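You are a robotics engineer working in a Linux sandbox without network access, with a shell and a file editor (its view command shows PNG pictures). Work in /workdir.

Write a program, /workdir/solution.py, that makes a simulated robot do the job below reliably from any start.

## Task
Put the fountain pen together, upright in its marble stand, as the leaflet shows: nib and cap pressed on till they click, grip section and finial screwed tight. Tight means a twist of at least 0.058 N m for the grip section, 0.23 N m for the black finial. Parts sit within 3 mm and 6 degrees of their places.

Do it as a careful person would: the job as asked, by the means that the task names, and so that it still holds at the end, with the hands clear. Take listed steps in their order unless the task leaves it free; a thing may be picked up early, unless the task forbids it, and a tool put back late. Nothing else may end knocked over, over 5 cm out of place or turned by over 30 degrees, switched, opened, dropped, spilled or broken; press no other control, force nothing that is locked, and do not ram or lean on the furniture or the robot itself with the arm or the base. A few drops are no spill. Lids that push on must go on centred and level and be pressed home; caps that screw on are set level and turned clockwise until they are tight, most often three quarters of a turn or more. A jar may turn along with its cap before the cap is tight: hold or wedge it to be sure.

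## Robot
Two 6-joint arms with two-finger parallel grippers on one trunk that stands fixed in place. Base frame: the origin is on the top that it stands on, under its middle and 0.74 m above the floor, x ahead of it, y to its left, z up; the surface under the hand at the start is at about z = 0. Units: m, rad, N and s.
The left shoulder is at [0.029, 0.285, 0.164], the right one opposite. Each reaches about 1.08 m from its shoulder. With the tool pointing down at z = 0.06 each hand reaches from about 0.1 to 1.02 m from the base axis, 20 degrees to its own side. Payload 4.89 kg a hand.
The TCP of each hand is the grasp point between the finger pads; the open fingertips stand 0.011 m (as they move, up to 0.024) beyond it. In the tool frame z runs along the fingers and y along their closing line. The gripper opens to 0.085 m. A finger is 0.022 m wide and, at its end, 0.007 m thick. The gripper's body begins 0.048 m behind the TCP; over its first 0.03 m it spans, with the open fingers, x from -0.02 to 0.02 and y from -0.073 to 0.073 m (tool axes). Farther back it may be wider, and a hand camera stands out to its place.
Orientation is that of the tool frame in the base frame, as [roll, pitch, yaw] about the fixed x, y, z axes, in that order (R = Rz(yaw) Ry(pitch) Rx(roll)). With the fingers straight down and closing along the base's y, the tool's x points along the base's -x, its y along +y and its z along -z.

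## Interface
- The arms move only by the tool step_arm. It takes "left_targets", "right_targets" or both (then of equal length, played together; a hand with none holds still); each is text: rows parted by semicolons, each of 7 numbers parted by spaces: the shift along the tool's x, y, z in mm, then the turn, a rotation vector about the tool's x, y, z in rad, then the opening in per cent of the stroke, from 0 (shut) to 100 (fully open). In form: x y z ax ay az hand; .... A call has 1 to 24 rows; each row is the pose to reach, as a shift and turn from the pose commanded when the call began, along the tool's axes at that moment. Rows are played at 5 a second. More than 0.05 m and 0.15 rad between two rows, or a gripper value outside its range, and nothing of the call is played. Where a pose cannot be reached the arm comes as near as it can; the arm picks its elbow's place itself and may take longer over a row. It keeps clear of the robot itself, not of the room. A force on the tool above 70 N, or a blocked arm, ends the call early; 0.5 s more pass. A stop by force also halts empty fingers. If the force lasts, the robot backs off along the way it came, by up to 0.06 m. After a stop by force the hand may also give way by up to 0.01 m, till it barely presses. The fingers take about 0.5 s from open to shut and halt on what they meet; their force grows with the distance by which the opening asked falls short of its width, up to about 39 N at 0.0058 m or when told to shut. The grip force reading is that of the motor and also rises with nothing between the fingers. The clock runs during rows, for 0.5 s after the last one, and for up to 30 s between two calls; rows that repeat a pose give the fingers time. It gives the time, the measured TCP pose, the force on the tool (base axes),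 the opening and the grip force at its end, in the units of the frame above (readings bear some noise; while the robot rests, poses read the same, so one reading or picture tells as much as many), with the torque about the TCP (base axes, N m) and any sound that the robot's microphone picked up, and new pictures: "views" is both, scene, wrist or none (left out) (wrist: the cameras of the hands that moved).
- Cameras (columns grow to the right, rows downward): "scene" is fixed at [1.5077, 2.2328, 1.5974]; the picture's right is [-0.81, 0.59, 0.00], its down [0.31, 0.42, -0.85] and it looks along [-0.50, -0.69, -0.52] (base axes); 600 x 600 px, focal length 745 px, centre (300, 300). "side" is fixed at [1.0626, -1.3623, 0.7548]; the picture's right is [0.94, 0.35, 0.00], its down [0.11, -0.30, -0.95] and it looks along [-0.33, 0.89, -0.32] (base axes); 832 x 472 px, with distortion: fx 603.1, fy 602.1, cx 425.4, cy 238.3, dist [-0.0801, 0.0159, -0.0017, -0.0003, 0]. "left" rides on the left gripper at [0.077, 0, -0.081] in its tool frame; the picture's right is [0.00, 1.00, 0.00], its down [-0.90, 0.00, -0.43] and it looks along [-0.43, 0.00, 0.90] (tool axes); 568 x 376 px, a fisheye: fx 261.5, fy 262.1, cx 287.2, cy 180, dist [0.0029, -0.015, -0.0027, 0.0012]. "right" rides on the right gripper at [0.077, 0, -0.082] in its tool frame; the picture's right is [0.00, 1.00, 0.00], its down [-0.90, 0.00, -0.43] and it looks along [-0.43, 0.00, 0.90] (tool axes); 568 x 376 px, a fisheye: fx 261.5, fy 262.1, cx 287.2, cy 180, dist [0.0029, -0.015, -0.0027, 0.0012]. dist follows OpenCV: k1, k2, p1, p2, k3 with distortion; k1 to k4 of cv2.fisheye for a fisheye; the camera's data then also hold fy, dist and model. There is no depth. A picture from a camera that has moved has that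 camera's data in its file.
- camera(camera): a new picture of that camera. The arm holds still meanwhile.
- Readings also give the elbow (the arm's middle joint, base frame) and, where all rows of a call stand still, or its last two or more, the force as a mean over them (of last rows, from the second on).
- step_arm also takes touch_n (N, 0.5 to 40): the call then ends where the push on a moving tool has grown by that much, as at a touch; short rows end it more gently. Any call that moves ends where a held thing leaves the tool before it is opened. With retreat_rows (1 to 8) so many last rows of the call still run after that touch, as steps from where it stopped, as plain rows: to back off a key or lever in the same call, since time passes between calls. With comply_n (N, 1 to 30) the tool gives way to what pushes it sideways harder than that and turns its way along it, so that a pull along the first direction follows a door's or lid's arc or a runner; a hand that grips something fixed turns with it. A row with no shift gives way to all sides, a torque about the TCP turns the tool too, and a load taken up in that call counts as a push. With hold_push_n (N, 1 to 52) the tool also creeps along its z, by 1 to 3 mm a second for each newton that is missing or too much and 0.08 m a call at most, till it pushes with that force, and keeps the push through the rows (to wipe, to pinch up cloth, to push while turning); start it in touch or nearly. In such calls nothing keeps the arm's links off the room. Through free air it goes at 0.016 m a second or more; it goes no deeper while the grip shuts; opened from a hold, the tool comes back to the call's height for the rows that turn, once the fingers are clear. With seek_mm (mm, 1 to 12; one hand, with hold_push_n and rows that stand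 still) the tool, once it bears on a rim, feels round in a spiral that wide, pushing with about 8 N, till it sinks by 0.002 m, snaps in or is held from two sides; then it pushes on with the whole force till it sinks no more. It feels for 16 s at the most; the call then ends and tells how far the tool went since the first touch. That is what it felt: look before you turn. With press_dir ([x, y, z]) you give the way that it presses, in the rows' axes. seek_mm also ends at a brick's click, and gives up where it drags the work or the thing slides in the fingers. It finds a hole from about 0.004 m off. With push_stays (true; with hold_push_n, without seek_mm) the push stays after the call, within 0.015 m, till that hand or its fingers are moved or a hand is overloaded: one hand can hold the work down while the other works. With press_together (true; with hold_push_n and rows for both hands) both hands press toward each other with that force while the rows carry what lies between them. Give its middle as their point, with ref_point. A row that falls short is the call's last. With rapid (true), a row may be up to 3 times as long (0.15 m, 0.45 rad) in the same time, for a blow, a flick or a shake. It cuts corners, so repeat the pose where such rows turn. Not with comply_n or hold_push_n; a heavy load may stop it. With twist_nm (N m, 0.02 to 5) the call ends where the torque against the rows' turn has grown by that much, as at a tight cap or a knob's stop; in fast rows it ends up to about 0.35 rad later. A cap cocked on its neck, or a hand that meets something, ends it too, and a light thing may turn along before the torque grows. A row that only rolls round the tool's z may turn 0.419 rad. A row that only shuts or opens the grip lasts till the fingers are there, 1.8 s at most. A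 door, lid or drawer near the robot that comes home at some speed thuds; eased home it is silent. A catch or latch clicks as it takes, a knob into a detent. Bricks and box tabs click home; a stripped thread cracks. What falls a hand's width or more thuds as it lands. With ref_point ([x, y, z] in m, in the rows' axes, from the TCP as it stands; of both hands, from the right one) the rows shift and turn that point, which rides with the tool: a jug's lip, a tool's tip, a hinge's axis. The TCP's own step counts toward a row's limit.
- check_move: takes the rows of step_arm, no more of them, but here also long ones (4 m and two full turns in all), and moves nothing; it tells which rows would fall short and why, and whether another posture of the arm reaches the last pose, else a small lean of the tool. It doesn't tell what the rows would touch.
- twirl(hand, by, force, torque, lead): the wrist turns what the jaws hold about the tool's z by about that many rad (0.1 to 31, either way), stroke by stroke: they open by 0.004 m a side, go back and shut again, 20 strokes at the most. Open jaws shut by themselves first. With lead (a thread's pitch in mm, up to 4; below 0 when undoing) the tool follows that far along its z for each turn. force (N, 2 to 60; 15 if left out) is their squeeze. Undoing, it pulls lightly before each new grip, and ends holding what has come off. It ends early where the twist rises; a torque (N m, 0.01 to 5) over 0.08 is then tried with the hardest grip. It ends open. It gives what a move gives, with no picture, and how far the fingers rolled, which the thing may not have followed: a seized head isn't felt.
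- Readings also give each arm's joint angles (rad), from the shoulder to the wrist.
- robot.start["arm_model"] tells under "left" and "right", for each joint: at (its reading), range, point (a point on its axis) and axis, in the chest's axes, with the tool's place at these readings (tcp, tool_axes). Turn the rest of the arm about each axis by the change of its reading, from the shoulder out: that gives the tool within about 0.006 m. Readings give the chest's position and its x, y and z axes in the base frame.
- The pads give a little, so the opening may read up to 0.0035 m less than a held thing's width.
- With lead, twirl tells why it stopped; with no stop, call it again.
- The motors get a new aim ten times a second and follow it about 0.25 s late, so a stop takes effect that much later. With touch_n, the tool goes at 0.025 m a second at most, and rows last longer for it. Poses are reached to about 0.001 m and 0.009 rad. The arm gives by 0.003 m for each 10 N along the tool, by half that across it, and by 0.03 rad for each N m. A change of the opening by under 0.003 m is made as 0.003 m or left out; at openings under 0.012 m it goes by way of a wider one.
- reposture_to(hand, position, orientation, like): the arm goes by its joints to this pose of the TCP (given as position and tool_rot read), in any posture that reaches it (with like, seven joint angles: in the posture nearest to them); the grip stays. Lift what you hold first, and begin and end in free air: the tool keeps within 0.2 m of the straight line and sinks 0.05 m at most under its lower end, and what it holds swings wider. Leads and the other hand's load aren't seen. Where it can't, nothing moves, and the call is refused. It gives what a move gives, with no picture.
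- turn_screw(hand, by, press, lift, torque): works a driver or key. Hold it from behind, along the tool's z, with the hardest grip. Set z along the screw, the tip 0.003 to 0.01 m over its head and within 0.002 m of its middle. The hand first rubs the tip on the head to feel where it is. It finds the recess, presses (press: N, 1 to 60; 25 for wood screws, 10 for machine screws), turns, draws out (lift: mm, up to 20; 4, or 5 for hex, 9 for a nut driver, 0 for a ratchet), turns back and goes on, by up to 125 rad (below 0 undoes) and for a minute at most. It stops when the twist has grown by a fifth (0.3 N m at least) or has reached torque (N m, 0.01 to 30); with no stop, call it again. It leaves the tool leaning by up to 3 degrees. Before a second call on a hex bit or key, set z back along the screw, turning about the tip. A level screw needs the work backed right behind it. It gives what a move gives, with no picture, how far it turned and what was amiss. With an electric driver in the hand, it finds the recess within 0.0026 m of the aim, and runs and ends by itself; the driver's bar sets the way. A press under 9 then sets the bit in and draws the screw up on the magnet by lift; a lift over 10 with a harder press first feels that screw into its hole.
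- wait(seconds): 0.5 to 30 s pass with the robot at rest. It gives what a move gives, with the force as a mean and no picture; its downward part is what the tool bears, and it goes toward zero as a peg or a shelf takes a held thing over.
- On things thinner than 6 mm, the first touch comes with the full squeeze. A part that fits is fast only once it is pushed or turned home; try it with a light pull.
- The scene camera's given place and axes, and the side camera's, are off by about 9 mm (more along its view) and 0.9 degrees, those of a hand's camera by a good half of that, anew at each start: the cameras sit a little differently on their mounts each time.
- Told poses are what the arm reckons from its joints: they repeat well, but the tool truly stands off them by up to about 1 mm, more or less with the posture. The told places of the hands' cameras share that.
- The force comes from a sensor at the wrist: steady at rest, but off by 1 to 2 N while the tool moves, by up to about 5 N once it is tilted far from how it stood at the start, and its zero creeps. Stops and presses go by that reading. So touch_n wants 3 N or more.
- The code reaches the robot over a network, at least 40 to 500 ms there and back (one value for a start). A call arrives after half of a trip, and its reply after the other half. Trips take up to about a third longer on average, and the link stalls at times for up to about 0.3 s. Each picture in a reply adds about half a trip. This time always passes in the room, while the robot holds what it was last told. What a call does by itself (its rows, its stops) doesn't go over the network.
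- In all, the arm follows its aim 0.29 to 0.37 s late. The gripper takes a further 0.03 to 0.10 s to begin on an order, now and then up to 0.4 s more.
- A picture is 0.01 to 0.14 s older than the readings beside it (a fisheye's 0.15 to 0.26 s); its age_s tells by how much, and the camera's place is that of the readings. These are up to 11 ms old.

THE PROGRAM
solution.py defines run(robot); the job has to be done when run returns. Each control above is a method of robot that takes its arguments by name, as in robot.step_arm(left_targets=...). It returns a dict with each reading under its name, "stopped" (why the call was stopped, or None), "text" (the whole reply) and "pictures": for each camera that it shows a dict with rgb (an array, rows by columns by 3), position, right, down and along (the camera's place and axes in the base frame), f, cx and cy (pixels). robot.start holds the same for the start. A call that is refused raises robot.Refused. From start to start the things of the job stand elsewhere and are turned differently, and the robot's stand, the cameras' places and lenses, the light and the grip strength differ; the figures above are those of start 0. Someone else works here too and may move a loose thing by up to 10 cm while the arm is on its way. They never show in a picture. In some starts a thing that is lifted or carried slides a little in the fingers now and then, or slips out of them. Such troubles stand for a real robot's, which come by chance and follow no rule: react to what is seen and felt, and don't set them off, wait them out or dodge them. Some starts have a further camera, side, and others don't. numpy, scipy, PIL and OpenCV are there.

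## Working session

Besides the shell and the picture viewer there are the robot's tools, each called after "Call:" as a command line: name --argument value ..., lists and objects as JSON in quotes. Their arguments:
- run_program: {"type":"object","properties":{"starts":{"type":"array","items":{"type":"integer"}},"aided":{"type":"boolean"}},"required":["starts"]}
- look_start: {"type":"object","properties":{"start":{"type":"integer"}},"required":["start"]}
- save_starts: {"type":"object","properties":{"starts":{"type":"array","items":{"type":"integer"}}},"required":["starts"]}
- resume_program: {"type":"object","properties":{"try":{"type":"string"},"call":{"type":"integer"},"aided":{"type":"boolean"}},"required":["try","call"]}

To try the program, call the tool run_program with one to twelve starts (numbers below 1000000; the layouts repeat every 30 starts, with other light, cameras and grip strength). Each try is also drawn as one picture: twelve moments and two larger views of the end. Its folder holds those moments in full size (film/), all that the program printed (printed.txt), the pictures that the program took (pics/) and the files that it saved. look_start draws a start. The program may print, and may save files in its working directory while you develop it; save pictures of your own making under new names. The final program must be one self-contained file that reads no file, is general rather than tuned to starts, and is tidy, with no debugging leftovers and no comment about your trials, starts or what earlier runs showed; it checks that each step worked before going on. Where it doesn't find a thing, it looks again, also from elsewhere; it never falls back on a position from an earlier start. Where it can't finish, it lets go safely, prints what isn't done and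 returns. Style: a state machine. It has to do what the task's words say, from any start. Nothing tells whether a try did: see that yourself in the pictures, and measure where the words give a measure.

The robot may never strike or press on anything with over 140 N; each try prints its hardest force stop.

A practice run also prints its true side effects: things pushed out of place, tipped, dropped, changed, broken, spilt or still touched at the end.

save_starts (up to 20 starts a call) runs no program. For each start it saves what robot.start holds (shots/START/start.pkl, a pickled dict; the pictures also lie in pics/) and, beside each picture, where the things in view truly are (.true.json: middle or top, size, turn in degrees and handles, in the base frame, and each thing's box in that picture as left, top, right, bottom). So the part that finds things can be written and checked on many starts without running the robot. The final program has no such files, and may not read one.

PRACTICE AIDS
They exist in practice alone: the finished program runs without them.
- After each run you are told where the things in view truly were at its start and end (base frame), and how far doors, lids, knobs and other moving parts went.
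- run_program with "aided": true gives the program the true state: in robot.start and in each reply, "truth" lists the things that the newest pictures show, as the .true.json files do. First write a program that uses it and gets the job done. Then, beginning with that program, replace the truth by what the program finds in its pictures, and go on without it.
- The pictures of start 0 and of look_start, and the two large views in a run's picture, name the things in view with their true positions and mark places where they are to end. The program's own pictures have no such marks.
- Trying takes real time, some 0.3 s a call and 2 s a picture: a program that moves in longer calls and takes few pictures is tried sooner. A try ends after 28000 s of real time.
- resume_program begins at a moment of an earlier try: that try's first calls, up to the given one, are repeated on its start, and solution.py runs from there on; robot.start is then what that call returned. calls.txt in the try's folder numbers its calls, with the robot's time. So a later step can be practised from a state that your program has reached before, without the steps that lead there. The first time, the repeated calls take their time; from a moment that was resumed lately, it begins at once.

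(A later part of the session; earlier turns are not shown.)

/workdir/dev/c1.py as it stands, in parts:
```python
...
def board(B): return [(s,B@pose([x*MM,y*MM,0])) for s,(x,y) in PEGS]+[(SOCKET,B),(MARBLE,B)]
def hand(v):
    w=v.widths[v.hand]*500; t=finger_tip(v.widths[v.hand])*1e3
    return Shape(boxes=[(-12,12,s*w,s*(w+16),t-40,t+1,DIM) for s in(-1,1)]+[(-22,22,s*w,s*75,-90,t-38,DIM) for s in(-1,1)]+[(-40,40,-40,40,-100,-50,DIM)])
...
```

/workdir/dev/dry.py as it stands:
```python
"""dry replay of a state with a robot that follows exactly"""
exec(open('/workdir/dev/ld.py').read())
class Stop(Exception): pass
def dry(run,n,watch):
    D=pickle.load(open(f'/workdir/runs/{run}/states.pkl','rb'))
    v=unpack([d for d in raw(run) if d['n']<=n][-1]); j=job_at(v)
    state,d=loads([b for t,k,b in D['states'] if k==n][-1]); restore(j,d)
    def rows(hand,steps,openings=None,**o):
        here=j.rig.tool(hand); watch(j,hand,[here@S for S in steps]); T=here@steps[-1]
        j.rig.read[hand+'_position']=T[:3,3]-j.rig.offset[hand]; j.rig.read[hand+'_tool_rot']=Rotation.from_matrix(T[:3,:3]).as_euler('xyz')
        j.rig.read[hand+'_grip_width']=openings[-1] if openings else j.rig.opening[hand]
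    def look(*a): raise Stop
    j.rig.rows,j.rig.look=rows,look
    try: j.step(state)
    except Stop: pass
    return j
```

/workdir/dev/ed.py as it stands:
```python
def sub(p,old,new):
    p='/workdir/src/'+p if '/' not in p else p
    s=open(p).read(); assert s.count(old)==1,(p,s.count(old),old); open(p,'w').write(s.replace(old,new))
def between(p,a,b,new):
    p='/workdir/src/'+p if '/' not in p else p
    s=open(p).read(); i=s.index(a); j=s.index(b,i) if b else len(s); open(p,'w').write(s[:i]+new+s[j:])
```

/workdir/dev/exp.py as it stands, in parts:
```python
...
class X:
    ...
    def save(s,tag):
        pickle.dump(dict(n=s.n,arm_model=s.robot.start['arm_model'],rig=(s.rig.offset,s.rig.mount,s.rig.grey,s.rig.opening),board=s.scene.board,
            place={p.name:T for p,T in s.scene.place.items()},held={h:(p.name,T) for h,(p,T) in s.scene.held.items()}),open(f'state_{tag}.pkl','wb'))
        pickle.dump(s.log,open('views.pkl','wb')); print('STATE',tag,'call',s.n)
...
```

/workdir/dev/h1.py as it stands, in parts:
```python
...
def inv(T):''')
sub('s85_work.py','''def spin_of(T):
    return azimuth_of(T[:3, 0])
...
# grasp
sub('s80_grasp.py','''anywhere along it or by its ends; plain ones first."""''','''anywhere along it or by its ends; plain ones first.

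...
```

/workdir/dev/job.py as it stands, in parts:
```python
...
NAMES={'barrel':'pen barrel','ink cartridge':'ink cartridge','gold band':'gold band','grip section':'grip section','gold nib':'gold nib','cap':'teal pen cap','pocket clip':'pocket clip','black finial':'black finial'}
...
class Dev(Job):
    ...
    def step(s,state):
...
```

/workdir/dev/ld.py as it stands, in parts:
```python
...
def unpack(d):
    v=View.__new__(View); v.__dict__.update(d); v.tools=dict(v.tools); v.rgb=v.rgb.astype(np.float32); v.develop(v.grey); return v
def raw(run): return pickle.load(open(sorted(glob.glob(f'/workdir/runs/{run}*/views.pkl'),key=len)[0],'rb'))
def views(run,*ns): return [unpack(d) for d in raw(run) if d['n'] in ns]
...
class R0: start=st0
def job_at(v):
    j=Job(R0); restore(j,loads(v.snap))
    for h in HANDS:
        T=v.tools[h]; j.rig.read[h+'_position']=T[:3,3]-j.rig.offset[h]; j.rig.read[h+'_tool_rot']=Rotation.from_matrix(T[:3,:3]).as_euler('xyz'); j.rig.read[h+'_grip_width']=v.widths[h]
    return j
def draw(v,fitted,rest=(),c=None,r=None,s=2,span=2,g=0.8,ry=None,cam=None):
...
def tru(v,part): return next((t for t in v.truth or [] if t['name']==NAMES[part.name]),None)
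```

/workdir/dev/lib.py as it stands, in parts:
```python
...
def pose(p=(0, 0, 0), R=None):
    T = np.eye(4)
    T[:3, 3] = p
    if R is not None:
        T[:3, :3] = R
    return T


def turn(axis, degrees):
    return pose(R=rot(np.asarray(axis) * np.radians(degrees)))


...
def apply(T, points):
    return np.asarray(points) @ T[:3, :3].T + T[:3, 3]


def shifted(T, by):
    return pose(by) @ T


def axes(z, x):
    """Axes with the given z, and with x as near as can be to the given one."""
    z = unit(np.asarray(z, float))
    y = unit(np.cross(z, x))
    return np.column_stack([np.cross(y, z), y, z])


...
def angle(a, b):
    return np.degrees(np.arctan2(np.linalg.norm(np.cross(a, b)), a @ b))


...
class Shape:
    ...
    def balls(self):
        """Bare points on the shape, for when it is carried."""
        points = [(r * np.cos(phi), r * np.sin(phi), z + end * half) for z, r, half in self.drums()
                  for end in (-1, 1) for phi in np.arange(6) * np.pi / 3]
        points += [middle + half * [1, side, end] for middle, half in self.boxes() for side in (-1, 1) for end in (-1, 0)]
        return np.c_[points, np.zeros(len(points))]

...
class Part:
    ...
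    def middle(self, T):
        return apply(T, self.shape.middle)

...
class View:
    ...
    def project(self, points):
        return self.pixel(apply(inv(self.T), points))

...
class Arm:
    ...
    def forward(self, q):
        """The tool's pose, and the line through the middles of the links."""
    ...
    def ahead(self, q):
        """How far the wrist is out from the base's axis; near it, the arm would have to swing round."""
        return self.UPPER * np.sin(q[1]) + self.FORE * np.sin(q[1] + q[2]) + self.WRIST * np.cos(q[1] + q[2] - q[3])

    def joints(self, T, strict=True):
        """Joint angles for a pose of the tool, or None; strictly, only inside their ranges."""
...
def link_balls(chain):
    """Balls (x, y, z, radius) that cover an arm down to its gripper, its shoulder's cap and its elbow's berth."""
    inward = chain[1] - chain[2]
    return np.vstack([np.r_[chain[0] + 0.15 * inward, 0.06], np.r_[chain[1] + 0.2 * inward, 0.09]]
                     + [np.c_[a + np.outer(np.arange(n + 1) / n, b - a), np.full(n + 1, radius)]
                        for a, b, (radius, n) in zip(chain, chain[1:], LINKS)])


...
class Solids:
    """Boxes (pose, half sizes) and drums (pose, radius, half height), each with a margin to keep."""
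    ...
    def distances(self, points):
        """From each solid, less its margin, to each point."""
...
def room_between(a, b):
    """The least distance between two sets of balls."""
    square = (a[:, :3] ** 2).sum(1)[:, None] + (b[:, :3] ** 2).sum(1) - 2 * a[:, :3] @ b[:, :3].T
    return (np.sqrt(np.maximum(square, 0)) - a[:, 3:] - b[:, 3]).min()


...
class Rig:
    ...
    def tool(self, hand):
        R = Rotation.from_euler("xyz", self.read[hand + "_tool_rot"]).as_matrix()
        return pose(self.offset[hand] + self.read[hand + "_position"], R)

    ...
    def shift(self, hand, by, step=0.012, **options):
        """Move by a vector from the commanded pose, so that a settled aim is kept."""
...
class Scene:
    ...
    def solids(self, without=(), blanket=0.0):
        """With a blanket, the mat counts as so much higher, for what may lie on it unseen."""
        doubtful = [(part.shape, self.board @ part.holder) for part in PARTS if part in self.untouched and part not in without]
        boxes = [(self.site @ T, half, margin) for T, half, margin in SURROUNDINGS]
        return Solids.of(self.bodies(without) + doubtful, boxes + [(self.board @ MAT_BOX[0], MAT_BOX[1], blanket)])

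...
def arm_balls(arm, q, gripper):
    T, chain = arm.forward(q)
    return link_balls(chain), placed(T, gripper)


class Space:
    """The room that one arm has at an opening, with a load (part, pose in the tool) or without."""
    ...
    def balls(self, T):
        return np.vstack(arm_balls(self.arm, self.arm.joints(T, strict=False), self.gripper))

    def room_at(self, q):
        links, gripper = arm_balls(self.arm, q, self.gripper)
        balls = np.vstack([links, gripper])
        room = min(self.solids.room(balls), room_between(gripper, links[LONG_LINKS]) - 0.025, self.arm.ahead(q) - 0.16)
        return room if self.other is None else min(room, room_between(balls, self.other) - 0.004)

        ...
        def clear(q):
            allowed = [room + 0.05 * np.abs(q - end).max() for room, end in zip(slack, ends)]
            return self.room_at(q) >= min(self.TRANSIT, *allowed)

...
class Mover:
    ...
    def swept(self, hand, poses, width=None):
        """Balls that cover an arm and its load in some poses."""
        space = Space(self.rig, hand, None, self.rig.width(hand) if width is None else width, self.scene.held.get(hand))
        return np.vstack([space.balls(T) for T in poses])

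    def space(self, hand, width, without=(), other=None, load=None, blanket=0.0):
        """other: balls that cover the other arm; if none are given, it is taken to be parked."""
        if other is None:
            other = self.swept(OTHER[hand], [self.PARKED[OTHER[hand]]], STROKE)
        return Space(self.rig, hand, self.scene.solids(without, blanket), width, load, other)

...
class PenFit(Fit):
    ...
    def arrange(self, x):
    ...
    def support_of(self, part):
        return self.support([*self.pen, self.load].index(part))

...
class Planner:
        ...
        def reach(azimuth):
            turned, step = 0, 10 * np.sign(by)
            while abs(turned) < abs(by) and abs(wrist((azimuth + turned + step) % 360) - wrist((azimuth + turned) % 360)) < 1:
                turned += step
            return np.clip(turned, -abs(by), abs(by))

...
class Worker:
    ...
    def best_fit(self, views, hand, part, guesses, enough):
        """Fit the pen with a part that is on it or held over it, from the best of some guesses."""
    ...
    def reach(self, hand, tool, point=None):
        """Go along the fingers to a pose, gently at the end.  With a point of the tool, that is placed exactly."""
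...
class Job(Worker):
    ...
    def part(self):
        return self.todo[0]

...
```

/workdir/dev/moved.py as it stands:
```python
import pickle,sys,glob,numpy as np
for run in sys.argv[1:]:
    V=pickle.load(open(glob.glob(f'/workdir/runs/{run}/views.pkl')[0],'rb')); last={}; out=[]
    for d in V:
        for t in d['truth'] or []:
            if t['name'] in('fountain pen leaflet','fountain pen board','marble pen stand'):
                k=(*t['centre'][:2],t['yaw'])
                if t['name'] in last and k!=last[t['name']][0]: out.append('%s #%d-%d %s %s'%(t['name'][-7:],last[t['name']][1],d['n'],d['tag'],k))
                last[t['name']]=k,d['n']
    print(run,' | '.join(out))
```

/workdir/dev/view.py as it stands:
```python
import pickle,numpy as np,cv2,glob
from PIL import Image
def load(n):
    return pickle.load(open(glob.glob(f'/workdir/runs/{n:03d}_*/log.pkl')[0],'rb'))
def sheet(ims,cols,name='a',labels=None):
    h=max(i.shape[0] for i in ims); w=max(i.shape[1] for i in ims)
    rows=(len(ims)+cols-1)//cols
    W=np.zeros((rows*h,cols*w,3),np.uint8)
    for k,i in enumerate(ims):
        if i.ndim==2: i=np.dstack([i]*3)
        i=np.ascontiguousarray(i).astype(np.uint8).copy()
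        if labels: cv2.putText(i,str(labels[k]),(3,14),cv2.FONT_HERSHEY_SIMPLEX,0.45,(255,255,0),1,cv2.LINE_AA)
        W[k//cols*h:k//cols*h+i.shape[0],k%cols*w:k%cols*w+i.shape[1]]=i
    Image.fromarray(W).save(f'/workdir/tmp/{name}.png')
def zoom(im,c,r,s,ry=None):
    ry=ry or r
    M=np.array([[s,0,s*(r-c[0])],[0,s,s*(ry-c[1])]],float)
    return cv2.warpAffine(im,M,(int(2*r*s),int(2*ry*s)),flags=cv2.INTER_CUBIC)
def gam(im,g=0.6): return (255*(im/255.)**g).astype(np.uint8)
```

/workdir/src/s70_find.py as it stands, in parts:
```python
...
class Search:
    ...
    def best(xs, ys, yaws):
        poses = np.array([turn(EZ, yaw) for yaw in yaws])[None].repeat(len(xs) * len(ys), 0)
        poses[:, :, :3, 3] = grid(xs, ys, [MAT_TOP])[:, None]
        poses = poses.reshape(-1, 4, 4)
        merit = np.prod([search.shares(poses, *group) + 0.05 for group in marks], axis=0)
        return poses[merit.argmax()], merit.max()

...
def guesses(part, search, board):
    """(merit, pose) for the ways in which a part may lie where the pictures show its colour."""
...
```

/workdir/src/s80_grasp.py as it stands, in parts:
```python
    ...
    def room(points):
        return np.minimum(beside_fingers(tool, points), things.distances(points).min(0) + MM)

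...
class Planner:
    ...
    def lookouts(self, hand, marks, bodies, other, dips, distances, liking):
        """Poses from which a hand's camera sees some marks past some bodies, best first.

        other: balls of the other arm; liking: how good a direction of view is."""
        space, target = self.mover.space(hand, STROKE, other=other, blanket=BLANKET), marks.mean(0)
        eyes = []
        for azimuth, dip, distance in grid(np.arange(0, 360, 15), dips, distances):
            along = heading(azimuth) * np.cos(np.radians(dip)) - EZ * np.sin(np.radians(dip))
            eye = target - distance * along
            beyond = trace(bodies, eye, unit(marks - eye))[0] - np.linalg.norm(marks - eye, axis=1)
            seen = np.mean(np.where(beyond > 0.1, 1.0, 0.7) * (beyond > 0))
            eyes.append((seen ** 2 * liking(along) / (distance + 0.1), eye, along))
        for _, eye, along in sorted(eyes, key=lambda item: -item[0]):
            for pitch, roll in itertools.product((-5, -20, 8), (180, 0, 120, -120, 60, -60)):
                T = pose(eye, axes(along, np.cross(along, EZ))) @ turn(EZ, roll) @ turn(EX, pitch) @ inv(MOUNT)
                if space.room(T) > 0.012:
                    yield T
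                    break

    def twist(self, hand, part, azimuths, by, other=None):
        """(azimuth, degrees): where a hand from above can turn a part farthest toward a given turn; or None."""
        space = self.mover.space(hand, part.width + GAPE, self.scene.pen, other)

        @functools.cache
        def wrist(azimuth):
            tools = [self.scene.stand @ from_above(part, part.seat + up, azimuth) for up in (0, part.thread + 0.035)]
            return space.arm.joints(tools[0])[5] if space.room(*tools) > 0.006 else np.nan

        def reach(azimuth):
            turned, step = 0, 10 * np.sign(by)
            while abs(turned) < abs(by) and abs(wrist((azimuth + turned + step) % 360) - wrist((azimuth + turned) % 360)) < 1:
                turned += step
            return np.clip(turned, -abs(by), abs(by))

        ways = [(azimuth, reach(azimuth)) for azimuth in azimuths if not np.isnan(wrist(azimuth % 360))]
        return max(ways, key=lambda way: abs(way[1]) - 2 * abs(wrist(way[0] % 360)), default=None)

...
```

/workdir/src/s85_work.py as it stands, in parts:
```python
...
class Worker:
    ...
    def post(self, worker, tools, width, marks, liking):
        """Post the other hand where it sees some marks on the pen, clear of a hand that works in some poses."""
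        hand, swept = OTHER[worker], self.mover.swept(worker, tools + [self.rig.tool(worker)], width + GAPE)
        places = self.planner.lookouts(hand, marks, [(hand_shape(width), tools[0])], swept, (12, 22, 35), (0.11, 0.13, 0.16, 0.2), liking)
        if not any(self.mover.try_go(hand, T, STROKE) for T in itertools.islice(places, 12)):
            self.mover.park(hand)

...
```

```bash
cd /workdir/dev && cat > r1.py <<'E'
exec(open('/workdir/dev/ld.py').read())
import sys
run=sys.argv[1]; ns=list(map(int,sys.argv[2:])); ims=[]
for n in ns:
    V=views(run,n-1,n); j=job_at(V[-1]); sc=j.scene; part=j.part; held=part not in sc.pen
    rest=part.seat+(MM if part.pushes else part.thread)
    f=j.best_fit(V,j.hand,part,[sc.held[j.hand][1] if held else shifted(sc.pen[part],(rest-sc.pen[part][2,3])*EZ)],1)
    for v,(cam,fitted,rest_) in zip(V,f.arrange(f.x)):
        kept=v.T; v.T=cam; c=v.project(apply(f.axis,[0,0,(part.entry+part.seat)/2+0.004])); d=np.linalg.norm(cam[:3,3]-apply(f.axis,[0,0,part.entry])); v.T=kept
        r=int(0.024/d*262); ims.append(cv2.resize(draw(v,fitted,rest_,c=c,r=r,s=6,cam=cam),(380,380)))
    print(n,f.support_of(part),[ (t['centre'],t['tilt']) for v in V for t in [tru(v,part)] if t][:1],[t['centre'] for v in V for t in [tru(v,BARREL)] if t][:1])
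rows=[np.hstack(ims[i:i+4]+[ims[0]*0]*(4-len(ims[i:i+4]))) for i in range(0,len(ims),4)]
Image.fromarray(np.vstack(rows)).save('/workdir/tmp/r1.png')
E
python r1.py 049_start7 111 116 125 129
```

```text
111 (np.float64(0.8733892109694463), np.float64(82.9719750420974)) [([0.456, 0.099, 0.128], 1)] [[0.455, 0.099, 0.075]]
116 (np.float64(0.8315867096457907), np.float64(75.67439057776696)) [([0.457, 0.099, 0.13], 0)] [[0.455, 0.099, 0.075]]
125 (np.float64(0.9010413383121229), np.float64(44.15102557729402)) [([0.457, 0.099, 0.114], 33)] [[0.455, 0.1, 0.075]]
129 (np.float64(0.3166197344905487), np.float64(27.862536635168286)) [([0.457, 0.099, 0.114], 33)] [[0.455, 0.1, 0.075]]
```

View /workdir/tmp/r1.png

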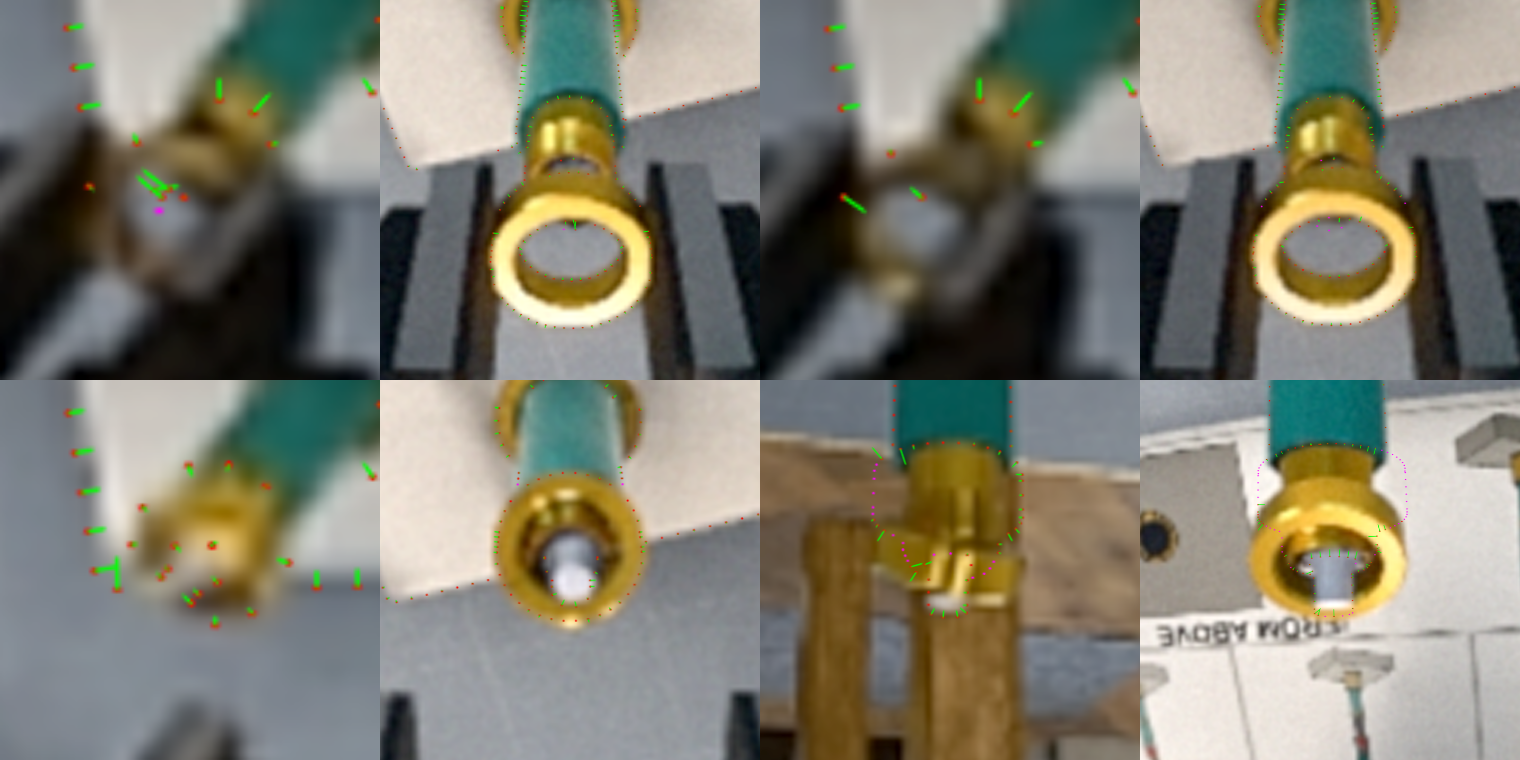

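```bash
cd /workdir/dev && cat > r2.py <<'E'
exec(open('/workdir/dev/dry.py').read())
import sys
_route=Space.route
def route(s,a,b):
    t=time.time(); r=_route(s,a,b); q=[s.arm.joints(a,strict=False),s.arm.joints(b)]
    print('route',r and len(r),'%.1fs'%(time.time()-t),q[0].round(2),q[1].round(2),'room %.3f %.3f ahead %.3f'%(s.room_at(q[0]),s.room_at(q[1]),s.arm.ahead(q[0]))); return r
Space.route=route
j=dry(sys.argv[1],int(sys.argv[2]),lambda j,h,P: print('rows',h,len(P),P[-1][:3,3]))
E
python r2.py 049_start7 104
```

```text
route 11 0.0s [ 0.56  0.3   1.92  2.22  1.57 -2.32] [ 0.71  0.43  1.53  1.96  1.57 -2.16] room 0.042 0.018 ahead 0.537
rows right 11 [0.4553 0.1    0.1584]
```

```bash
cd /workdir/dev && cat > r3.py <<'E'
exec(open('/workdir/dev/dry.py').read())
import sys
C=collections.Counter(); best=[]
_ra=Space.room_at
def room_at(s,q):
    links,gripper=arm_balls(s.arm,q,s.gripper); balls=np.vstack([links,gripper])
    d=s.solids.distances(balls[:,:3])-balls[:,3]; i,k=np.unravel_index(d.argmin(),d.shape)
    parts={'solid%d/%s'%(i,'L' if k<len(links) else 'g'):d.min(),'self':room_between(gripper,links[LONG_LINKS])-0.025,'ahead':s.arm.ahead(q)-0.16,'other':room_between(balls,s.other)-0.004}
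    w=min(parts,key=parts.get)
    if s.arm.mirror[1]==(-1 if sys.argv[3]=='left' else 1): C[w]+=1; best.append((parts[w],w))
    return parts[w]
Space.room_at=room_at
j=dry(sys.argv[1],int(sys.argv[2]),lambda j,h,P: print('rows',h,len(P),P[-1][:3,3]))
print(C.most_common(8)); print(sorted(best)[::-1][:8]); print(j.scene.site[:3,3],j.scene.board[:3,3],j.spin)
E
python r3.py 049_start7 104 left; python r3.py 032_start7 94 left
```

```text
rows right 11 [0.4553 0.1    0.1584]
[('other', 2161), ('solid1/L', 1804), ('solid2/L', 131), ('self', 89), ('solid4/L', 57), ('solid0/L', 28), ('solid4/g', 1)]
[(np.float64(0.010362281314822738), 'solid2/L'), (np.float64(0.008514668764034596), 'solid1/L'), (np.float64(0.007501323219784278), 'other'), (np.float64(0.007010617167789342), 'other'), (np.float64(0.006752095708081114), 'solid1/L'), (np.float64(0.006064425714553068), 'other'), (np.float64(0.005335455619637781), 'solid1/L'), (np.float64(0.00511689713119675), 'solid1/L')]
[0.455  0.0998 0.009 ] [0.4552 0.0996 0.009 ] 0
rows right 11 [0.4555 0.0992 0.1584]
rows left 21 [0.32 0.29 0.52]
[('other', 2201), ('solid1/L', 1817), ('solid2/L', 204), ('self', 92), ('solid4/L', 58), ('solid0/L', 27), ('solid4/g', 1)]
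[(np.float64(0.024486728366691607), 'solid2/L'), (np.float64(0.024486728366691607), 'solid2/L'), (np.float64(0.024486728366691607), 'solid2/L'), (np.float64(0.0243978383478214), 'solid2/L'), (np.float64(0.02418474953957074), 'solid2/L'), (np.float64(0.0238303847787619), 'solid2/L'), (np.float64(0.023477012586708867), 'solid2/L'), (np.float64(0.0231246487470515), 'solid2/L')]
[0.455  0.0998 0.009 ] [0.455  0.0998 0.009 ] 0
```

```bash
cd /workdir/dev && diff ../tmp/src_032/s40_arm.py ../src/s40_arm.py; diff ../tmp/src_032/s20_things.py ../src/s20_things.py | head -20; cat > r4.py <<'E'
exec(open('/workdir/dev/ld.py').read())
import sys
for run in sys.argv[1:]:
  out=[]
  for d in raw(run):
    if d['hand']=='right' and d['tag'].split()[-1] in('ALIGN',) and not any(o.startswith(d['tag'][:4]) for o in out):
        v=unpack(d); j=job_at(v); h=OTHER[j.hand]; s=j.mover.space(h,STROKE,other=j.mover.swept(j.hand,[v.tools[j.hand]]),blanket=BLANKET); q=s.arm.joints(v.tools[h],strict=False)
        links,gripper=arm_balls(s.arm,q,s.gripper); balls=np.vstack([links,gripper])
        dd=s.solids.distances(balls[:,:3])-balls[:,3]; i,k=np.unravel_index(dd.argmin(),dd.shape)
        out.append('%s %s s%d/b%d %.0f o%.0f d%.0f'%(d['tag'][:4],h[0],i,k,dd.min()*1e3,1e3*room_between(balls,s.other),1e3*np.linalg.norm((v.tools[h]@MOUNT)[:3,3]-apply(j.scene.stand,[0,0,j.part.entry]))))
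  print(run,' | '.join(out))
E
python r4.py 032_start7 032_start16 032_start11 032_start19 032_start13
```

```text
33a34,37
>     def ahead(self, q):
>         """How far the wrist is out from the base's axis; near it, the arm would have to swing round."""
>         return self.UPPER * np.sin(q[1]) + self.FORE * np.sin(q[1] + q[2]) + self.WRIST * np.cos(q[1] + q[2] - q[3])
> 
58c62
< LONG_LINKS = slice(0, 42)
---
> LONG_LINKS = slice(0, 43)
62,63c66,68
<     """Balls (x, y, z, radius) that cover an arm down to its gripper; the first is the berth that its elbow wants."""
<     return np.vstack([np.r_[1.2 * chain[1] - 0.2 * chain[2], 0.09]]
---
>     """Balls (x, y, z, radius) that cover an arm down to its gripper, its shoulder's cap and its elbow's berth."""
>     inward = chain[1] - chain[2]
>     return np.vstack([np.r_[chain[0] + 0.15 * inward, 0.06], np.r_[chain[1] + 0.2 * inward, 0.09]]
40c40
< # What the arms keep clear of besides: the top, the leaflet and the counter (pose, half sizes, margin).
---
> # What the arms keep clear of besides: the top, the leaflet, its prop and the counter (pose, half sizes, margin).
42a43
>                 (pose([-0.3625, 0, -MAT_TOP]) @ turn(EY, 15) @ pose([0.01, 0, 0.12]), (0.01, 0.125, 0.12), -0.004),
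75a77,79
>     def end_for_end(self, T):
>         return T @ inverted(self.length / MM)
> 
103c107
<     rests=[lying(7.4), pose(), inverted(28)], thread=4, torques=(0.16, 0.1))
---
>     rests=[lying(7.4), pose(), inverted(28)], thread=4, torques=(0.21, 0.16, 0.1))
032_start7 rrel l s2/b0 27 o25 d202 | idge l s2/b0 19 o25 d200 | band l s2/b0 10 o36 d200 | tion l s1/b7 37 o17 d130 | nib  l s1/b50 30 o27 d111 | cap  l s2/b0 9 o18 d160 | clip l s1/b8 32 o25 d161 | nial r s9/b243 28 o53 d131
032_start16 rrel r s4/b246 44 o27 d160 | idge l s1/b50 26 o25 d200 | band l s2/b0 10 o35 d200 | tion l s1/b50 19 o32 d111 | nib  l s1/b50 29 o34 d111 | cap  l s2/b0 12 o18 d161 | clip l s1/b8 32 o25 d161 | nial l s1/b50 34 o35 d201
032_start11 rrel r s2/b0 22 o165 d611 | idge r s2/b0 24 o93 d564 | band l s1/b50 20 o36 d130 | tion r s1/b50 19 o32 d110 | nib  r s1/b50 27 o28 d110 | cap  r s1/b8 20 o41 d201 | clip r s2/b0 11 o18 d131 | nial r s1/b50 22 o20 d199
032_start19 rrel l s4/b50 38 o28 d160 | idge l s1/b14 55 o17 d131 | band l s4/b134 15 o46 d111 | tion r s1/b50 19 o33 d112
032_start13 rrel r s26/b246 34 o30 d161 | idge l s1/b7 14 o50 d200 | band l s2/b0 37 o41 d201 | tion l s1/b8 45 o32 d111
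```

```bash
cd /workdir/dev && python moved.py '032_start11' 032_start19 032_start16 032_start7 032_start13 032_start29 | cut -c1-400; cat > sim.py <<'E'
"""planning-only simulation of the whole job from the true layout: python sim.py flip starts..."""
exec(open('/workdir/dev/ld.py').read())
import sys,json,types
def truth(s):
    d={}
    for f in glob.glob(f'/workdir/shots/{s%30}/pics/*.true.json'):
        for t in json.load(open(f))['things']: d[t['name']]=t
    return d
def true_pose(p,tr,flip=0):
    T=turn(EZ,tr['yaw']+(270 if p is CLIP else 90+flip))@(p.rests[1] if p is CLIP else p.rests[0]); m=p.middle(T)
    return shifted(T,[tr['centre'][0]-m[0],tr['centre'][1]-m[1],MAT_TOP])
class Sim(Job):
    def __init__(s,n,flip,mess=None):
        super().__init__(R0); t=truth(n); sc=s.scene; c=t['marble pen stand']['centre']; sc.site=sc.board=sc.stand=pose([c[0],c[1],MAT_TOP]); s.out=[]; s.nrows=0; s.minroom=(1,'')
        for p in PARTS: sc.loose[p]=sc.board@p.holder if p.holder is not None else true_pose(p,t[NAMES[p.name]],flip)
        if mess: mess(sc)
        rig=s.rig; s.twisted=0
        def rows(hand,steps,openings=None,**o):
            here=rig.tool(hand); T=here@steps[-1]; s.nrows+=len(steps)+3
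            for S in steps:
                if rig.arms[hand].joints(here@S) is None: s.out.append('UNREACH:'+s.tag); break
            rig.read[hand+'_position']=T[:3,3]; rig.read[hand+'_tool_rot']=Rotation.from_matrix(T[:3,:3]).as_euler('xyz')
            if openings: rig.opening[hand]=openings[-1]
            if rig.opening[hand]>0: rig.read[hand+'_grip_width']=rig.opening[hand]
            if 'hold_push_n' in o: rig.heard+='snap'
            if 'twist_nm' in o:
                s.twisted+=1
                if s.scene.pen[s.part][2,3]<s.part.seat+0.0019: return 'twist'
        rig.rows=rows; rig.mend_posture=lambda *a:None
        for h in HANDS: rows(h,[inv(rig.tool(h))@s.mover.PARKED[h]])
    def grip(s,hand,width): s.rig.opening[hand]=0; s.rig.read[hand+'_grip_width']=width
    def look(s,hand): return types.SimpleNamespace(T=s.rig.tool(hand)@MOUNT)
    def note(s,*a): return 1
    def take(s,part,g):
        hold=inv(g.tool)@s.scene.loose[part]; s.reach(g.hand,g.tool); s.grip(g.hand,g.width); s.scene.held[g.hand]=part,hold; del s.scene.loose[part]; s.scene.untouched.discard(part); s.rig.shift(g.hand,0.04*EZ)
        s.out.append('%s%s'%(g.hand[0].upper(),int(g.style[0]) if g.style else '~'))
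    def fit_pen(s,hand,part,guesses,enough=0):
        sc=s.scene; P=apply(sc.stand,[0,0,part.entry]); C=[(s.rig.tool(h)@MOUNT)[:3,3] for h in (hand,OTHER[hand])]
        key=s.tag.split()[-1]
        if (key=='ALIGN' and s.visits[State.ALIGN]==2) or (key in('FACE','REFACE','SQUARE') and s.visits[State[key]]==1) or key=='PRESS':
            d=np.linalg.norm(C[1]-P); a=angle(C[0]-P,C[1]-P); s.out.append('%s%d/%d%s'%(key[0].lower(),d*100,a,'!!' if d>0.27 or not 35<a<150 else ''))
        pen=dict(sc.pen)
        if part in pen: pen[part]=guesses[0]
        return types.SimpleNamespace(axis=sc.stand,hold=sc.held.get(hand,[0,0])[1],pen=pen,support_of=lambda p:(1,100),shows=lambda *a:True)
    def go(s):
        state=State.NEXT
        while state is not State.DONE:
            s.tag=(s.part.name[-4:].strip() if s.todo and s.part else '')+' '+state.name
            if state is State.FIND and s.visits[State.FIND]==0: s.out.append('|'+s.part.name[-4:].strip())
            if state in(State.SHOVE,State.GIVE_UP,State.SEARCH): s.out.append(state.name)
            state=s.step(state)
            if state is State.RECOVER: s.out.append('TROUBLE[%s: %s]'%(s.tag,s.trouble if isinstance(s.trouble,Trouble) else ''.join(traceback.format_exception(s.trouble))[-600:]))
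            if s.visits[State.RECOVER]>2: break
if __name__=='__main__':
  for n in map(int,sys.argv[2:]):
    t0=time.time(); s=Sim(n,int(sys.argv[1]))
    with contextlib.redirect_stdout(io.StringIO()): s.go()
    print(n,' '.join(s.out),'rows',s.nrows,'%.0fs'%(time.time()-t0),flush=True)
E
(OMP_NUM_THREADS=1 timeout 560 python sim.py 0 0 1 2 3 4 > ../tmp/sa.txt 2>&1 &) ; OMP_NUM_THREADS=1 timeout 560 python sim.py 0 5 7 8 10 19 > ../tmp/sb.txt 2>&1; sleep 8; cat ../tmp/sa.txt ../tmp/sb.txt | cut -c1-600
```

```text
032_start11 leaflet #413-420 clip FACE (0.189, -0.098, 90.0)
032_start19 
032_start16 n stand #192-223 nib FIND (0.456, 0.1, 90.0) | n stand #232-241 nib ALIGN (0.455, 0.1, 90.0) | n stand #246-251 nib VERIFY (0.456, 0.1, 90.0)
032_start7 n stand #178-203 nib FIND (0.456, 0.1, 90.0) | n stand #471-492 nial SCREW (0.455, 0.1, 90.0)
032_start13 
032_start29 n stand #198-224 nib FIND (0.506, 0.1, 90.0)
<string>:1047: UserWarning: Gimbal lock detected. Setting third angle to zero since it is not possible to uniquely determine all angles.
<string>:856: UserWarning: Gimbal lock detected. Setting third angle to zero since it is not possible to uniquely determine all angles.
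<string>:2125: UserWarning: Gimbal lock detected. Setting third angle to zero since it is not possible to uniquely determine all angles.
<string>:1788: UserWarning: Gimbal lock detected. Setting third angle to zero since it is not possible to uniquely determine all angles.
<string>:1789: UserWarning: Gimbal lock detected. Setting third angle to zero since it is not possible to uniquely determine all angles.
0 |rrel R0 a16/78 |idge R0 a13/69 |band R0 a11/93 |tion R90 a11/101 |nib R45 a20/67 p20/97 f11/88 |cap L45 a11/71 p11/95 |clip R70 a11/89 f10/115 |nial L0 a11/106 r10/112 s10/113 rows 3124 38s
1 |rrel L0 a16/78 |idge R0 a13/69 |band R0 a11/101 |tion L90 a11/95 |nib L90 a11/85 p58/37!! f11/88 |cap L75 a13/111 p58/37!! |clip R45 a11/122 f10/124 |nial L0 a11/94 r9/97 s10/122 rows 3291 27s
2 |rrel R0 a16/78 |idge R0 a13/69 |band R0 a11/93 |tion L45 a11/112 |nib L45 a11/100 p58/42!! f11/88 |cap L45 a11/101 p58/41!! |clip L45 a16/107 f19/117 |nial L0 a11/44 r19/114 s19/115 rows 3241 40s
3 |rrel L0 a20/63 |idge R0 a13/69 |band R0 a11/101 |tion L90 a11/95 |nib L90 a11/96 p56/42!! f20/90 |cap L45 a20/107 p56/41!! |clip L45 a16/129 f19/112 |nial L0 a20/103 r19/106 s10/119 rows 3301 70s
4 |rrel R0 a16/78 |idge R0 a11/69 |band R0 a20/54 |tion R90 a11/95 |nib R90 a11/90 p58/37!! f11/75 |cap L~ R75 a13/111 p58/37!! |clip R70 a11/166!! f9/100 |nial L0 a11/55 r10/121 s10/122 rows 3392 38s
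<string>:1047: UserWarning: Gimbal lock detected. Setting third angle to zero since it is not possible to uniquely determine all angles.
<string>:856: UserWarning: Gimbal lock detected. Setting third angle to zero since it is not possible to uniquely determine all angles.
<string>:2125: UserWarning: Gimbal lock detected. Setting third angle to zero since it is not possible to uniquely determine all angles.
<string>:1788: UserWarning: Gimbal lock detected. Setting third angle to zero since it is not possible to uniquely determine all angles.
<string>:1789: UserWarning: Gimbal lock detected. Setting third angle to zero since it is not possible to uniquely determine all angles.
5 |rrel R0 a16/78 |idge R15 a13/71 |band R0 a11/101 |tion L90 a11/90 |nib L45 a11/114 p54/37!! f20/70 |cap L75 a16/96 p54/36!! |clip L70 a16/149 f50/57!! |nial L0 a50/33!! r19/97 s10/121 rows 3167 84s
7 |rrel L0 a16/78 |idge R0 a56/19!! |band R0 a55/22!! |tion R90 a13/93 |nib R~ R90 a16/105 p54/37!! f54/37!! |cap R45 a20/101 p54/36!! |clip R70 a16/142 f19/97 |nial L0 a11/49 r10/120 s10/121 rows 3280 106s
8 |rrel L0 a16/78 |idge R0 a11/69 |band R0 a11/76 |tion R90 a11/94 |nib R90 a11/93 p56/37!! f11/78 |cap L75 a11/94 p11/102 |clip R45 a11/108 f19/117 |nial L0 a11/107 r10/122 s10/123 rows 3295 38s
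10 |rrel R0 a20/63 |idge R0 a20/78 |band R0 a20/62 |tion R90 a11/95 |nib R90 a11/94 p56/42!! f20/90 |cap R60 a16/81 p56/41!! |clip R45 a16/147 f19/89 |nial L0 a11/51 r10/118 s10/119 rows 3099 54s
19 |rrel R0 a16/78 |idge R15 a13/71 |band R0 a11/101 |tion L90 a11/92 |nib L90 a11/88 p54/37!! f54/37!! |cap L45 L45 a20/101 p54/36!! |clip L70 a16/149 f50/57!! |nial L0 a20/104 r19/61 s10/121 rows 3275 121s
```

```bash
cd /workdir/dev && cat > r5.py <<'E'
exec(open('/workdir/dev/ld.py').read())
rig=Rig(R0); a=rig.arms['right']; site=pose([0.455,-0.1,MAT_TOP])
S=Solids([(site@T,h,m) for T,h,m in SURROUNDINGS[1:3]])
for pan in np.arange(-0.8,0.81,0.1):
    q=np.array([pan,0,1.5,1.5,1.57,0]); L=link_balls(a.forward(q)[1]); print('%.1f:%.0f'%(pan,1e3*(S.distances(L[:1,:3])-L[0,3]).min()),end=' ')
print()
for d in raw('032_start11'):
    if 405<d['n']<425: print(d['n'],d['tag'],a.joints(d['tools']['right'],strict=False).round(2),[(t['centre'],t['yaw']) for t in d['truth'] or [] if 'leaflet' in t['name']])
E
python r5.py; sed -n '410,420p' ../runs/032_start11/calls.txt | cut -c1-150
```

```text
-0.8:-48 -0.7:-38 -0.6:-27 -0.5:-15 -0.4:-5 -0.3:-4 -0.2:3 -0.1:13 -0.0:26 0.1:41 0.2:56 0.3:71 0.4:86 0.5:102 0.6:117 0.7:132 0.8:146 
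412 clip VERIFY [-0.12 -0.29  2.66  2.83  0.49 -2.15] [([0.189, -0.1, 0.133], 90.0)]
413 clip VERIFY [-0.12 -0.29  2.66  2.83  0.49 -2.15] [([0.189, -0.1, 0.133], 90.0)]
420 clip FACE [-0.28 -0.45  2.67  2.59  0.62 -1.12] [([0.189, -0.098, 0.133], 90.0)]
421 clip FACE [-0.28 -0.45  2.67  2.59  0.62 -1.12] [([0.189, -0.098, 0.133], 90.0)]
410 883.0 s step_arm
411 884.7 s step_arm
412 884.8 s camera
413 884.9 s camera
414 892.5 s step_arm
415 893.4 s step_arm
416 898.6 s step_arm
417 900.3 s step_arm
418 918.8 s step_arm
419 920.2 s step_arm
420 920.3 s camera
```

```bash
cd /workdir/dev && cat > h3.py <<'E'
from ed import *
between('s80_grasp.py','            for pitch, roll in itertools.product((-5, -20, 8)','    def twist(','''            best, most = None, 0.005
            for pitch, roll in itertools.product((-5, -20, 8), (180, 0, 120, -120, 60, -60, 90, -90)):
                T = pose(eye, axes(along, np.cross(along, EZ))) @ turn(EZ, roll) @ turn(EX, pitch) @ inv(MOUNT)
                if most < 0.012 and (room := space.room(T)) > most:
                    best, most = T, room
            if best is not None:
                yield best

''')
sub('s20_things.py','(0.01, 0.125, 0.12), -0.004)','(0.01, 0.125, 0.12), -0.005)')
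sub('s85_work.py','swept, (12, 22, 35), (0.11, 0.13, 0.16, 0.2), liking)','swept, (12, 22, 35, 48), (0.11, 0.13, 0.16, 0.2, 0.25), liking)')
E
PYTHONPATH=. python h3.py; cat > runsim.sh <<'E'
# runsim.sh flip "a b c" "d e f"
export OMP_NUM_THREADS=1 PYTHONWARNINGS=ignore
timeout 570 python sim.py $1 $2 > ../tmp/sa.txt 2>&1 &
timeout 570 python sim.py $1 $3 > ../tmp/sb.txt 2>&1; wait; cat ../tmp/sa.txt ../tmp/sb.txt | sed 's/ p5[0-9]\/[0-9]*!!//g' | cut -c1-500
E
bash runsim.sh 0 "5 7 11 12" "16 17 19 20"
```

```text
5 |rrel R0 a13/58 |idge R15 a11/88 |band R0 a11/101 |tion L90 a16/101 |nib L45 a11/104 f20/81 |cap L75 a11/58 p11/45 |clip L70 a11/134 f23/91 |nial L0 a20/94 r20/93 s10/121 rows 3269 115s
7 |rrel L0 a13/58 |idge R0 a16/35 |band R0 a55/22!! |tion R90 a11/88 |nib R~ R90 a13/89 UNREACH:nib PRESS f20/81 |cap R45 a11/67 |clip R70 a11/134 f23/91 |nial L0 a11/49 r10/120 s10/121 rows 3469 121s
11 |rrel R0 a13/58 |idge R15 a11/88 |band R0 a11/101 |tion L90 a11/94 |nib L90 a11/91 f20/81 |cap L45 a20/61 p20/80 |clip R~ L90 a11/87 f23/91 |nial L0 a50/10!! r23/86 s10/121 rows 3448 133s
12 |rrel L0 a13/58 |idge R0 a16/35 |band R0 a55/22!! |tion R90 a11/88 |nib R~ R90 a13/89 f20/81 |cap R60 TROUBLE[cap LAY_DOWN: there is no place to lay the cap down] TROUBLE[cap LAY_DOWN: there is no place to lay the cap down] TROUBLE[cap LAY_DOWN: there is no place to lay the cap down] rows 2167 107s
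16 |rrel L0 a13/58 |idge R0 a16/35 |band R0 a55/22!! |tion R90 a11/94 |nib R~ R90 a13/89 f20/81 |cap R60 a11/102 p11/50 |clip R70 a11/134 f23/91 |nial R0 a20/51 r50/36!! s10/121 rows 3509 165s
17 |rrel R0 a13/58 |idge R15 a11/88 |band R0 a11/101 |tion L90 a11/94 |nib L90 a11/91 f20/81 |cap L45 a20/61 p20/80 |clip L45 a16/129 f23/91 |nial L0 a50/51!! r23/86 s10/121 rows 3247 129s
19 |rrel R0 a13/58 |idge R15 a11/88 |band R0 a11/101 |tion L90 a11/92 |nib L90 a11/91 f20/81 |cap L45 L45 a11/67 |clip L70 a11/134 f23/91 |nial L0 a20/104 r20/53 s10/121 rows 3389 119s
20 |rrel R0 a13/58 |idge R15 a11/88 |band R0 a11/101 |tion L45 a13/99 |nib L90 a11/91 f20/81 |cap L60 a11/45 p11/33!! |clip L45 a8/17!! f8/49 |nial R0 a11/104 r10/120 s10/121 rows 3247 89s
```

```bash
cd /workdir/dev && cat > r6.py <<'E'
import sys; A=sys.argv[:]; __name__='x'
exec(open('/workdir/dev/sim.py').read())
_route=Space.route
def why(s,q):
    links,gripper=arm_balls(s.arm,q,s.gripper); balls=np.vstack([links,gripper])
    d=s.solids.distances(balls[:,:3])-balls[:,3]; i,k=np.unravel_index(d.argmin(),d.shape)
    parts={'s%d/b%d'%(i,k):d.min(),'self':room_between(gripper,links[LONG_LINKS])-0.025,'ahead':s.arm.ahead(q)-0.16,'other':room_between(balls,s.other)-0.004}
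    w=min(parts,key=parts.get); return '%s %.0f'%(w,parts[w]*1e3)
N=collections.Counter()
def route(s,a,b):
    t=time.time(); r=_route(s,a,b); q=[s.arm.joints(a,strict=False),s.arm.joints(b)]
    if r is None and q[1] is not None and s.room_at(q[1])>=0:
        N[S.tag]+=1
        if N[S.tag]<3: print(S.tag,'L' if s.arm.mirror[1]<0 else 'R','%.1fs'%(time.time()-t),q[0].round(2),q[1].round(2),why(s,q[0]),'|',why(s,q[1]))
    return r
Space.route=route
for n in map(int,A[2:]):
    N.clear(); S=Sim(n,int(A[1])); S.go(); print(n,dict(N))
E
export OMP_NUM_THREADS=1 PYTHONWARNINGS=ignore; timeout 500 python r6.py 0 12 16 > ../tmp/sa.txt & timeout 500 python r6.py 0 11 20 > ../tmp/sb.txt; wait; cat ../tmp/sa.txt ../tmp/sb.txt
```

```text
idge CARRY L 1.3s [-0.02 -0.42  1.43  1.01  1.57 -0.02] [-0.18 -0.19  2.5   2.39  0.8  -1.46] s2/b0 25 | s2/b0 5
idge CARRY L 1.4s [-0.02 -0.42  1.43  1.01  1.57 -0.02] [-0.18 -0.25  2.45  2.28  0.75 -1.45] s2/b0 25 | s2/b0 6
band CARRY L 0.3s [-0.11 -0.07  2.38  2.54  0.86  0.46] [-0.13 -0.28  2.63  2.71  0.87 -1.04] other 1 | s2/b0 11
band CARRY L 0.3s [-0.11 -0.07  2.38  2.54  0.86  0.46] [ 0.88 -0.06  2.24  2.46  2.11  1.07] other 1 | s1/b246 26
nib CARRY L 2.8s [-0.02 -0.42  1.43  1.01  1.57 -0.02] [-0.13 -0.12  2.56  2.36  0.43 -2.75] s2/b0 25 | s1/b7 10
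nib FACE L 1.3s [-0.02 -0.42  1.43  1.01  1.57 -0.02] [-0.17 -0.13  2.25  1.95  0.81 -1.81] s2/b0 25 | s1/b7 5
nib FACE L 1.3s [-0.02 -0.42  1.43  1.01  1.57 -0.02] [-0.18 -0.28  2.43  2.23  0.8  -1.46] s2/b0 25 | s2/b0 5
cap CARRY L 0.3s [ 0.32  0.41  2.03  2.79  1.23 -2.42] [-0.02 -0.42  1.43  1.01  1.57 -0.02] other -6 | s2/b0 25
cap CARRY L 0.3s [ 0.32  0.41  2.03  2.79  1.23 -2.42] [-0.02 -0.42  1.43  1.01  1.57 -0.02] other -6 | s2/b0 25
cap LAY_DOWN L 0.3s [ 0.32  0.41  2.03  2.79  1.23 -2.42] [-0.02 -0.42  1.43  1.01  1.57 -0.02] other -6 | s2/b0 25
cap LAY_DOWN L 0.3s [ 0.32  0.41  2.03  2.79  1.23 -2.42] [-0.02 -0.42  1.43  1.01  1.57 -0.02] other -6 | s2/b0 25
12 {'idge CARRY': 6, 'band CARRY': 12, 'nib CARRY': 1, 'nib FACE': 2, 'cap CARRY': 18, 'cap LAY_DOWN': 24}
idge CARRY L 1.3s [-0.02 -0.42  1.43  1.01  1.57 -0.02] [-0.18 -0.19  2.5   2.39  0.8  -1.46] s2/b0 25 | s2/b0 5
idge CARRY L 1.4s [-0.02 -0.42  1.43  1.01  1.57 -0.02] [-0.18 -0.25  2.45  2.28  0.75 -1.45] s2/b0 25 | s2/b0 6
band CARRY L 0.3s [-0.11 -0.07  2.38  2.54  0.86  0.46] [-0.13 -0.28  2.63  2.71  0.87 -1.04] other 1 | s2/b0 11
band CARRY L 0.3s [-0.11 -0.07  2.38  2.54  0.86  0.46] [ 0.88 -0.06  2.24  2.46  2.11  1.07] other 1 | s1/b246 26
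nib CARRY L 2.7s [-0.02 -0.42  1.43  1.01  1.57 -0.02] [-0.13 -0.12  2.56  2.36  0.43 -2.75] s2/b0 25 | s1/b7 10
nib FACE L 1.4s [-0.02 -0.42  1.43  1.01  1.57 -0.02] [-0.17 -0.13  2.25  1.95  0.81 -1.81] s2/b0 25 | s1/b7 5
nib FACE L 1.4s [-0.02 -0.42  1.43  1.01  1.57 -0.02] [-0.18 -0.28  2.43  2.23  0.8  -1.46] s2/b0 25 | s2/b0 5
clip FACE L 2.4s [-0.02 -0.42  1.43  1.01  1.57 -0.02] [ 0.23  0.35  1.37  1.38  1.4  -2.68] s2/b0 25 | s1/b9 9
nial REFACE L 0.6s [ 0.76 -0.15  2.4   2.87  2.08  0.6 ] [ 0.    0.11  1.86  1.63  1.06 -2.18] s1/b50 9 | s1/b8 6
nial REFACE L 0.5s [ 0.76 -0.15  2.4   2.87  2.08  0.6 ] [ 0.04  0.04  1.77  1.64  1.24 -2.08] s1/b50 9 | other 10
The pen is put together.
16 {'idge CARRY': 6, 'band CARRY': 12, 'nib CARRY': 1, 'nib FACE': 2, 'clip FACE': 1, 'nial REFACE': 12}
nib FACE R 1.4s [-0.02 -0.42  1.43  1.01  1.57 -0.02] [-0.17 -0.13  2.25  1.95  0.81 -1.81] s2/b0 25 | s1/b7 5
nib FACE R 1.4s [-0.02 -0.42  1.43  1.01  1.57 -0.02] [-0.18 -0.28  2.43  2.23  0.8  -1.46] s2/b0 25 | s2/b0 5
cap CARRY R 0.2s [-0.07 -0.15  2.18  1.98  0.97 -1.66] [ 0.13  0.22  1.87  1.88  0.91 -0.75] other 4 | other 7
cap CARRY R 0.3s [-0.07 -0.15  2.18  1.98  0.97 -1.66] [0.6  0.57 1.36 1.37 2.09 0.79] other 4 | other 8
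clip CARRY R 2.2s [-0.02 -0.42  1.43  1.01  1.57 -0.02] [-0.12 -0.29  2.67  2.84  0.49 -2.14] s2/b0 25 | s2/b0 12
clip FACE R 2.4s [-0.02 -0.42  1.43  1.01  1.57 -0.02] [ 0.22  0.35  1.37  1.38  1.4  -2.68] s2/b0 25 | s1/b9 9
nial CARRY R 0.6s [ 0.04  0.04  1.77  1.63  1.24 -2.09] [-0.13 -0.45  2.52  2.43  0.87 -1.04] s1/b7 18 | s2/b0 11
nial CARRY R 0.6s [ 0.04  0.04  1.77  1.63  1.24 -2.09] [0.91 0.07 2.06 2.26 2.34 1.38] s1/b7 18 | self 29
nial REFACE R 1.8s [-0.02 -0.42  1.43  1.01  1.57 -0.02] [ 0.    0.11  1.86  1.63  1.06 -2.18] s2/b0 25 | s1/b8 6
The pen is put together.
11 {'nib FACE': 2, 'cap CARRY': 13, 'clip CARRY': 1, 'clip FACE': 1, 'nial CARRY': 12, 'nial REFACE': 1}
nib FACE R 1.4s [-0.02 -0.42  1.43  1.01  1.57 -0.02] [-0.17 -0.13  2.25  1.95  0.81 -1.81] s2/b0 25 | s1/b7 5
nib FACE R 1.4s [-0.02 -0.42  1.43  1.01  1.57 -0.02] [-0.18 -0.28  2.43  2.23  0.8  -1.46] s2/b0 25 | s2/b0 5
clip CARRY R 0.2s [0.08 0.03 2.59 3.29 1.09 1.41] [0.48 0.32 1.45 1.41 1.68 2.86] other 7 | other 21
clip CARRY R 0.2s [0.08 0.03 2.59 3.29 1.09 1.41] [ 0.25  0.31  1.43  1.2   1.29 -2.71] other 7 | other 9
clip FACE R 0.2s [0.08 0.03 2.59 3.29 1.09 1.41] [ 0.22  0.35  1.37  1.38  1.4  -2.68] other 13 | s1/b9 9
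clip FACE R 0.2s [0.08 0.03 2.59 3.29 1.09 1.41] [ 0.04  0.04  1.77  1.63  1.24 -2.09] other 13 | other 8
The pen is put together.
20 {'nib FACE': 2, 'clip CARRY': 13, 'clip FACE': 13}
```

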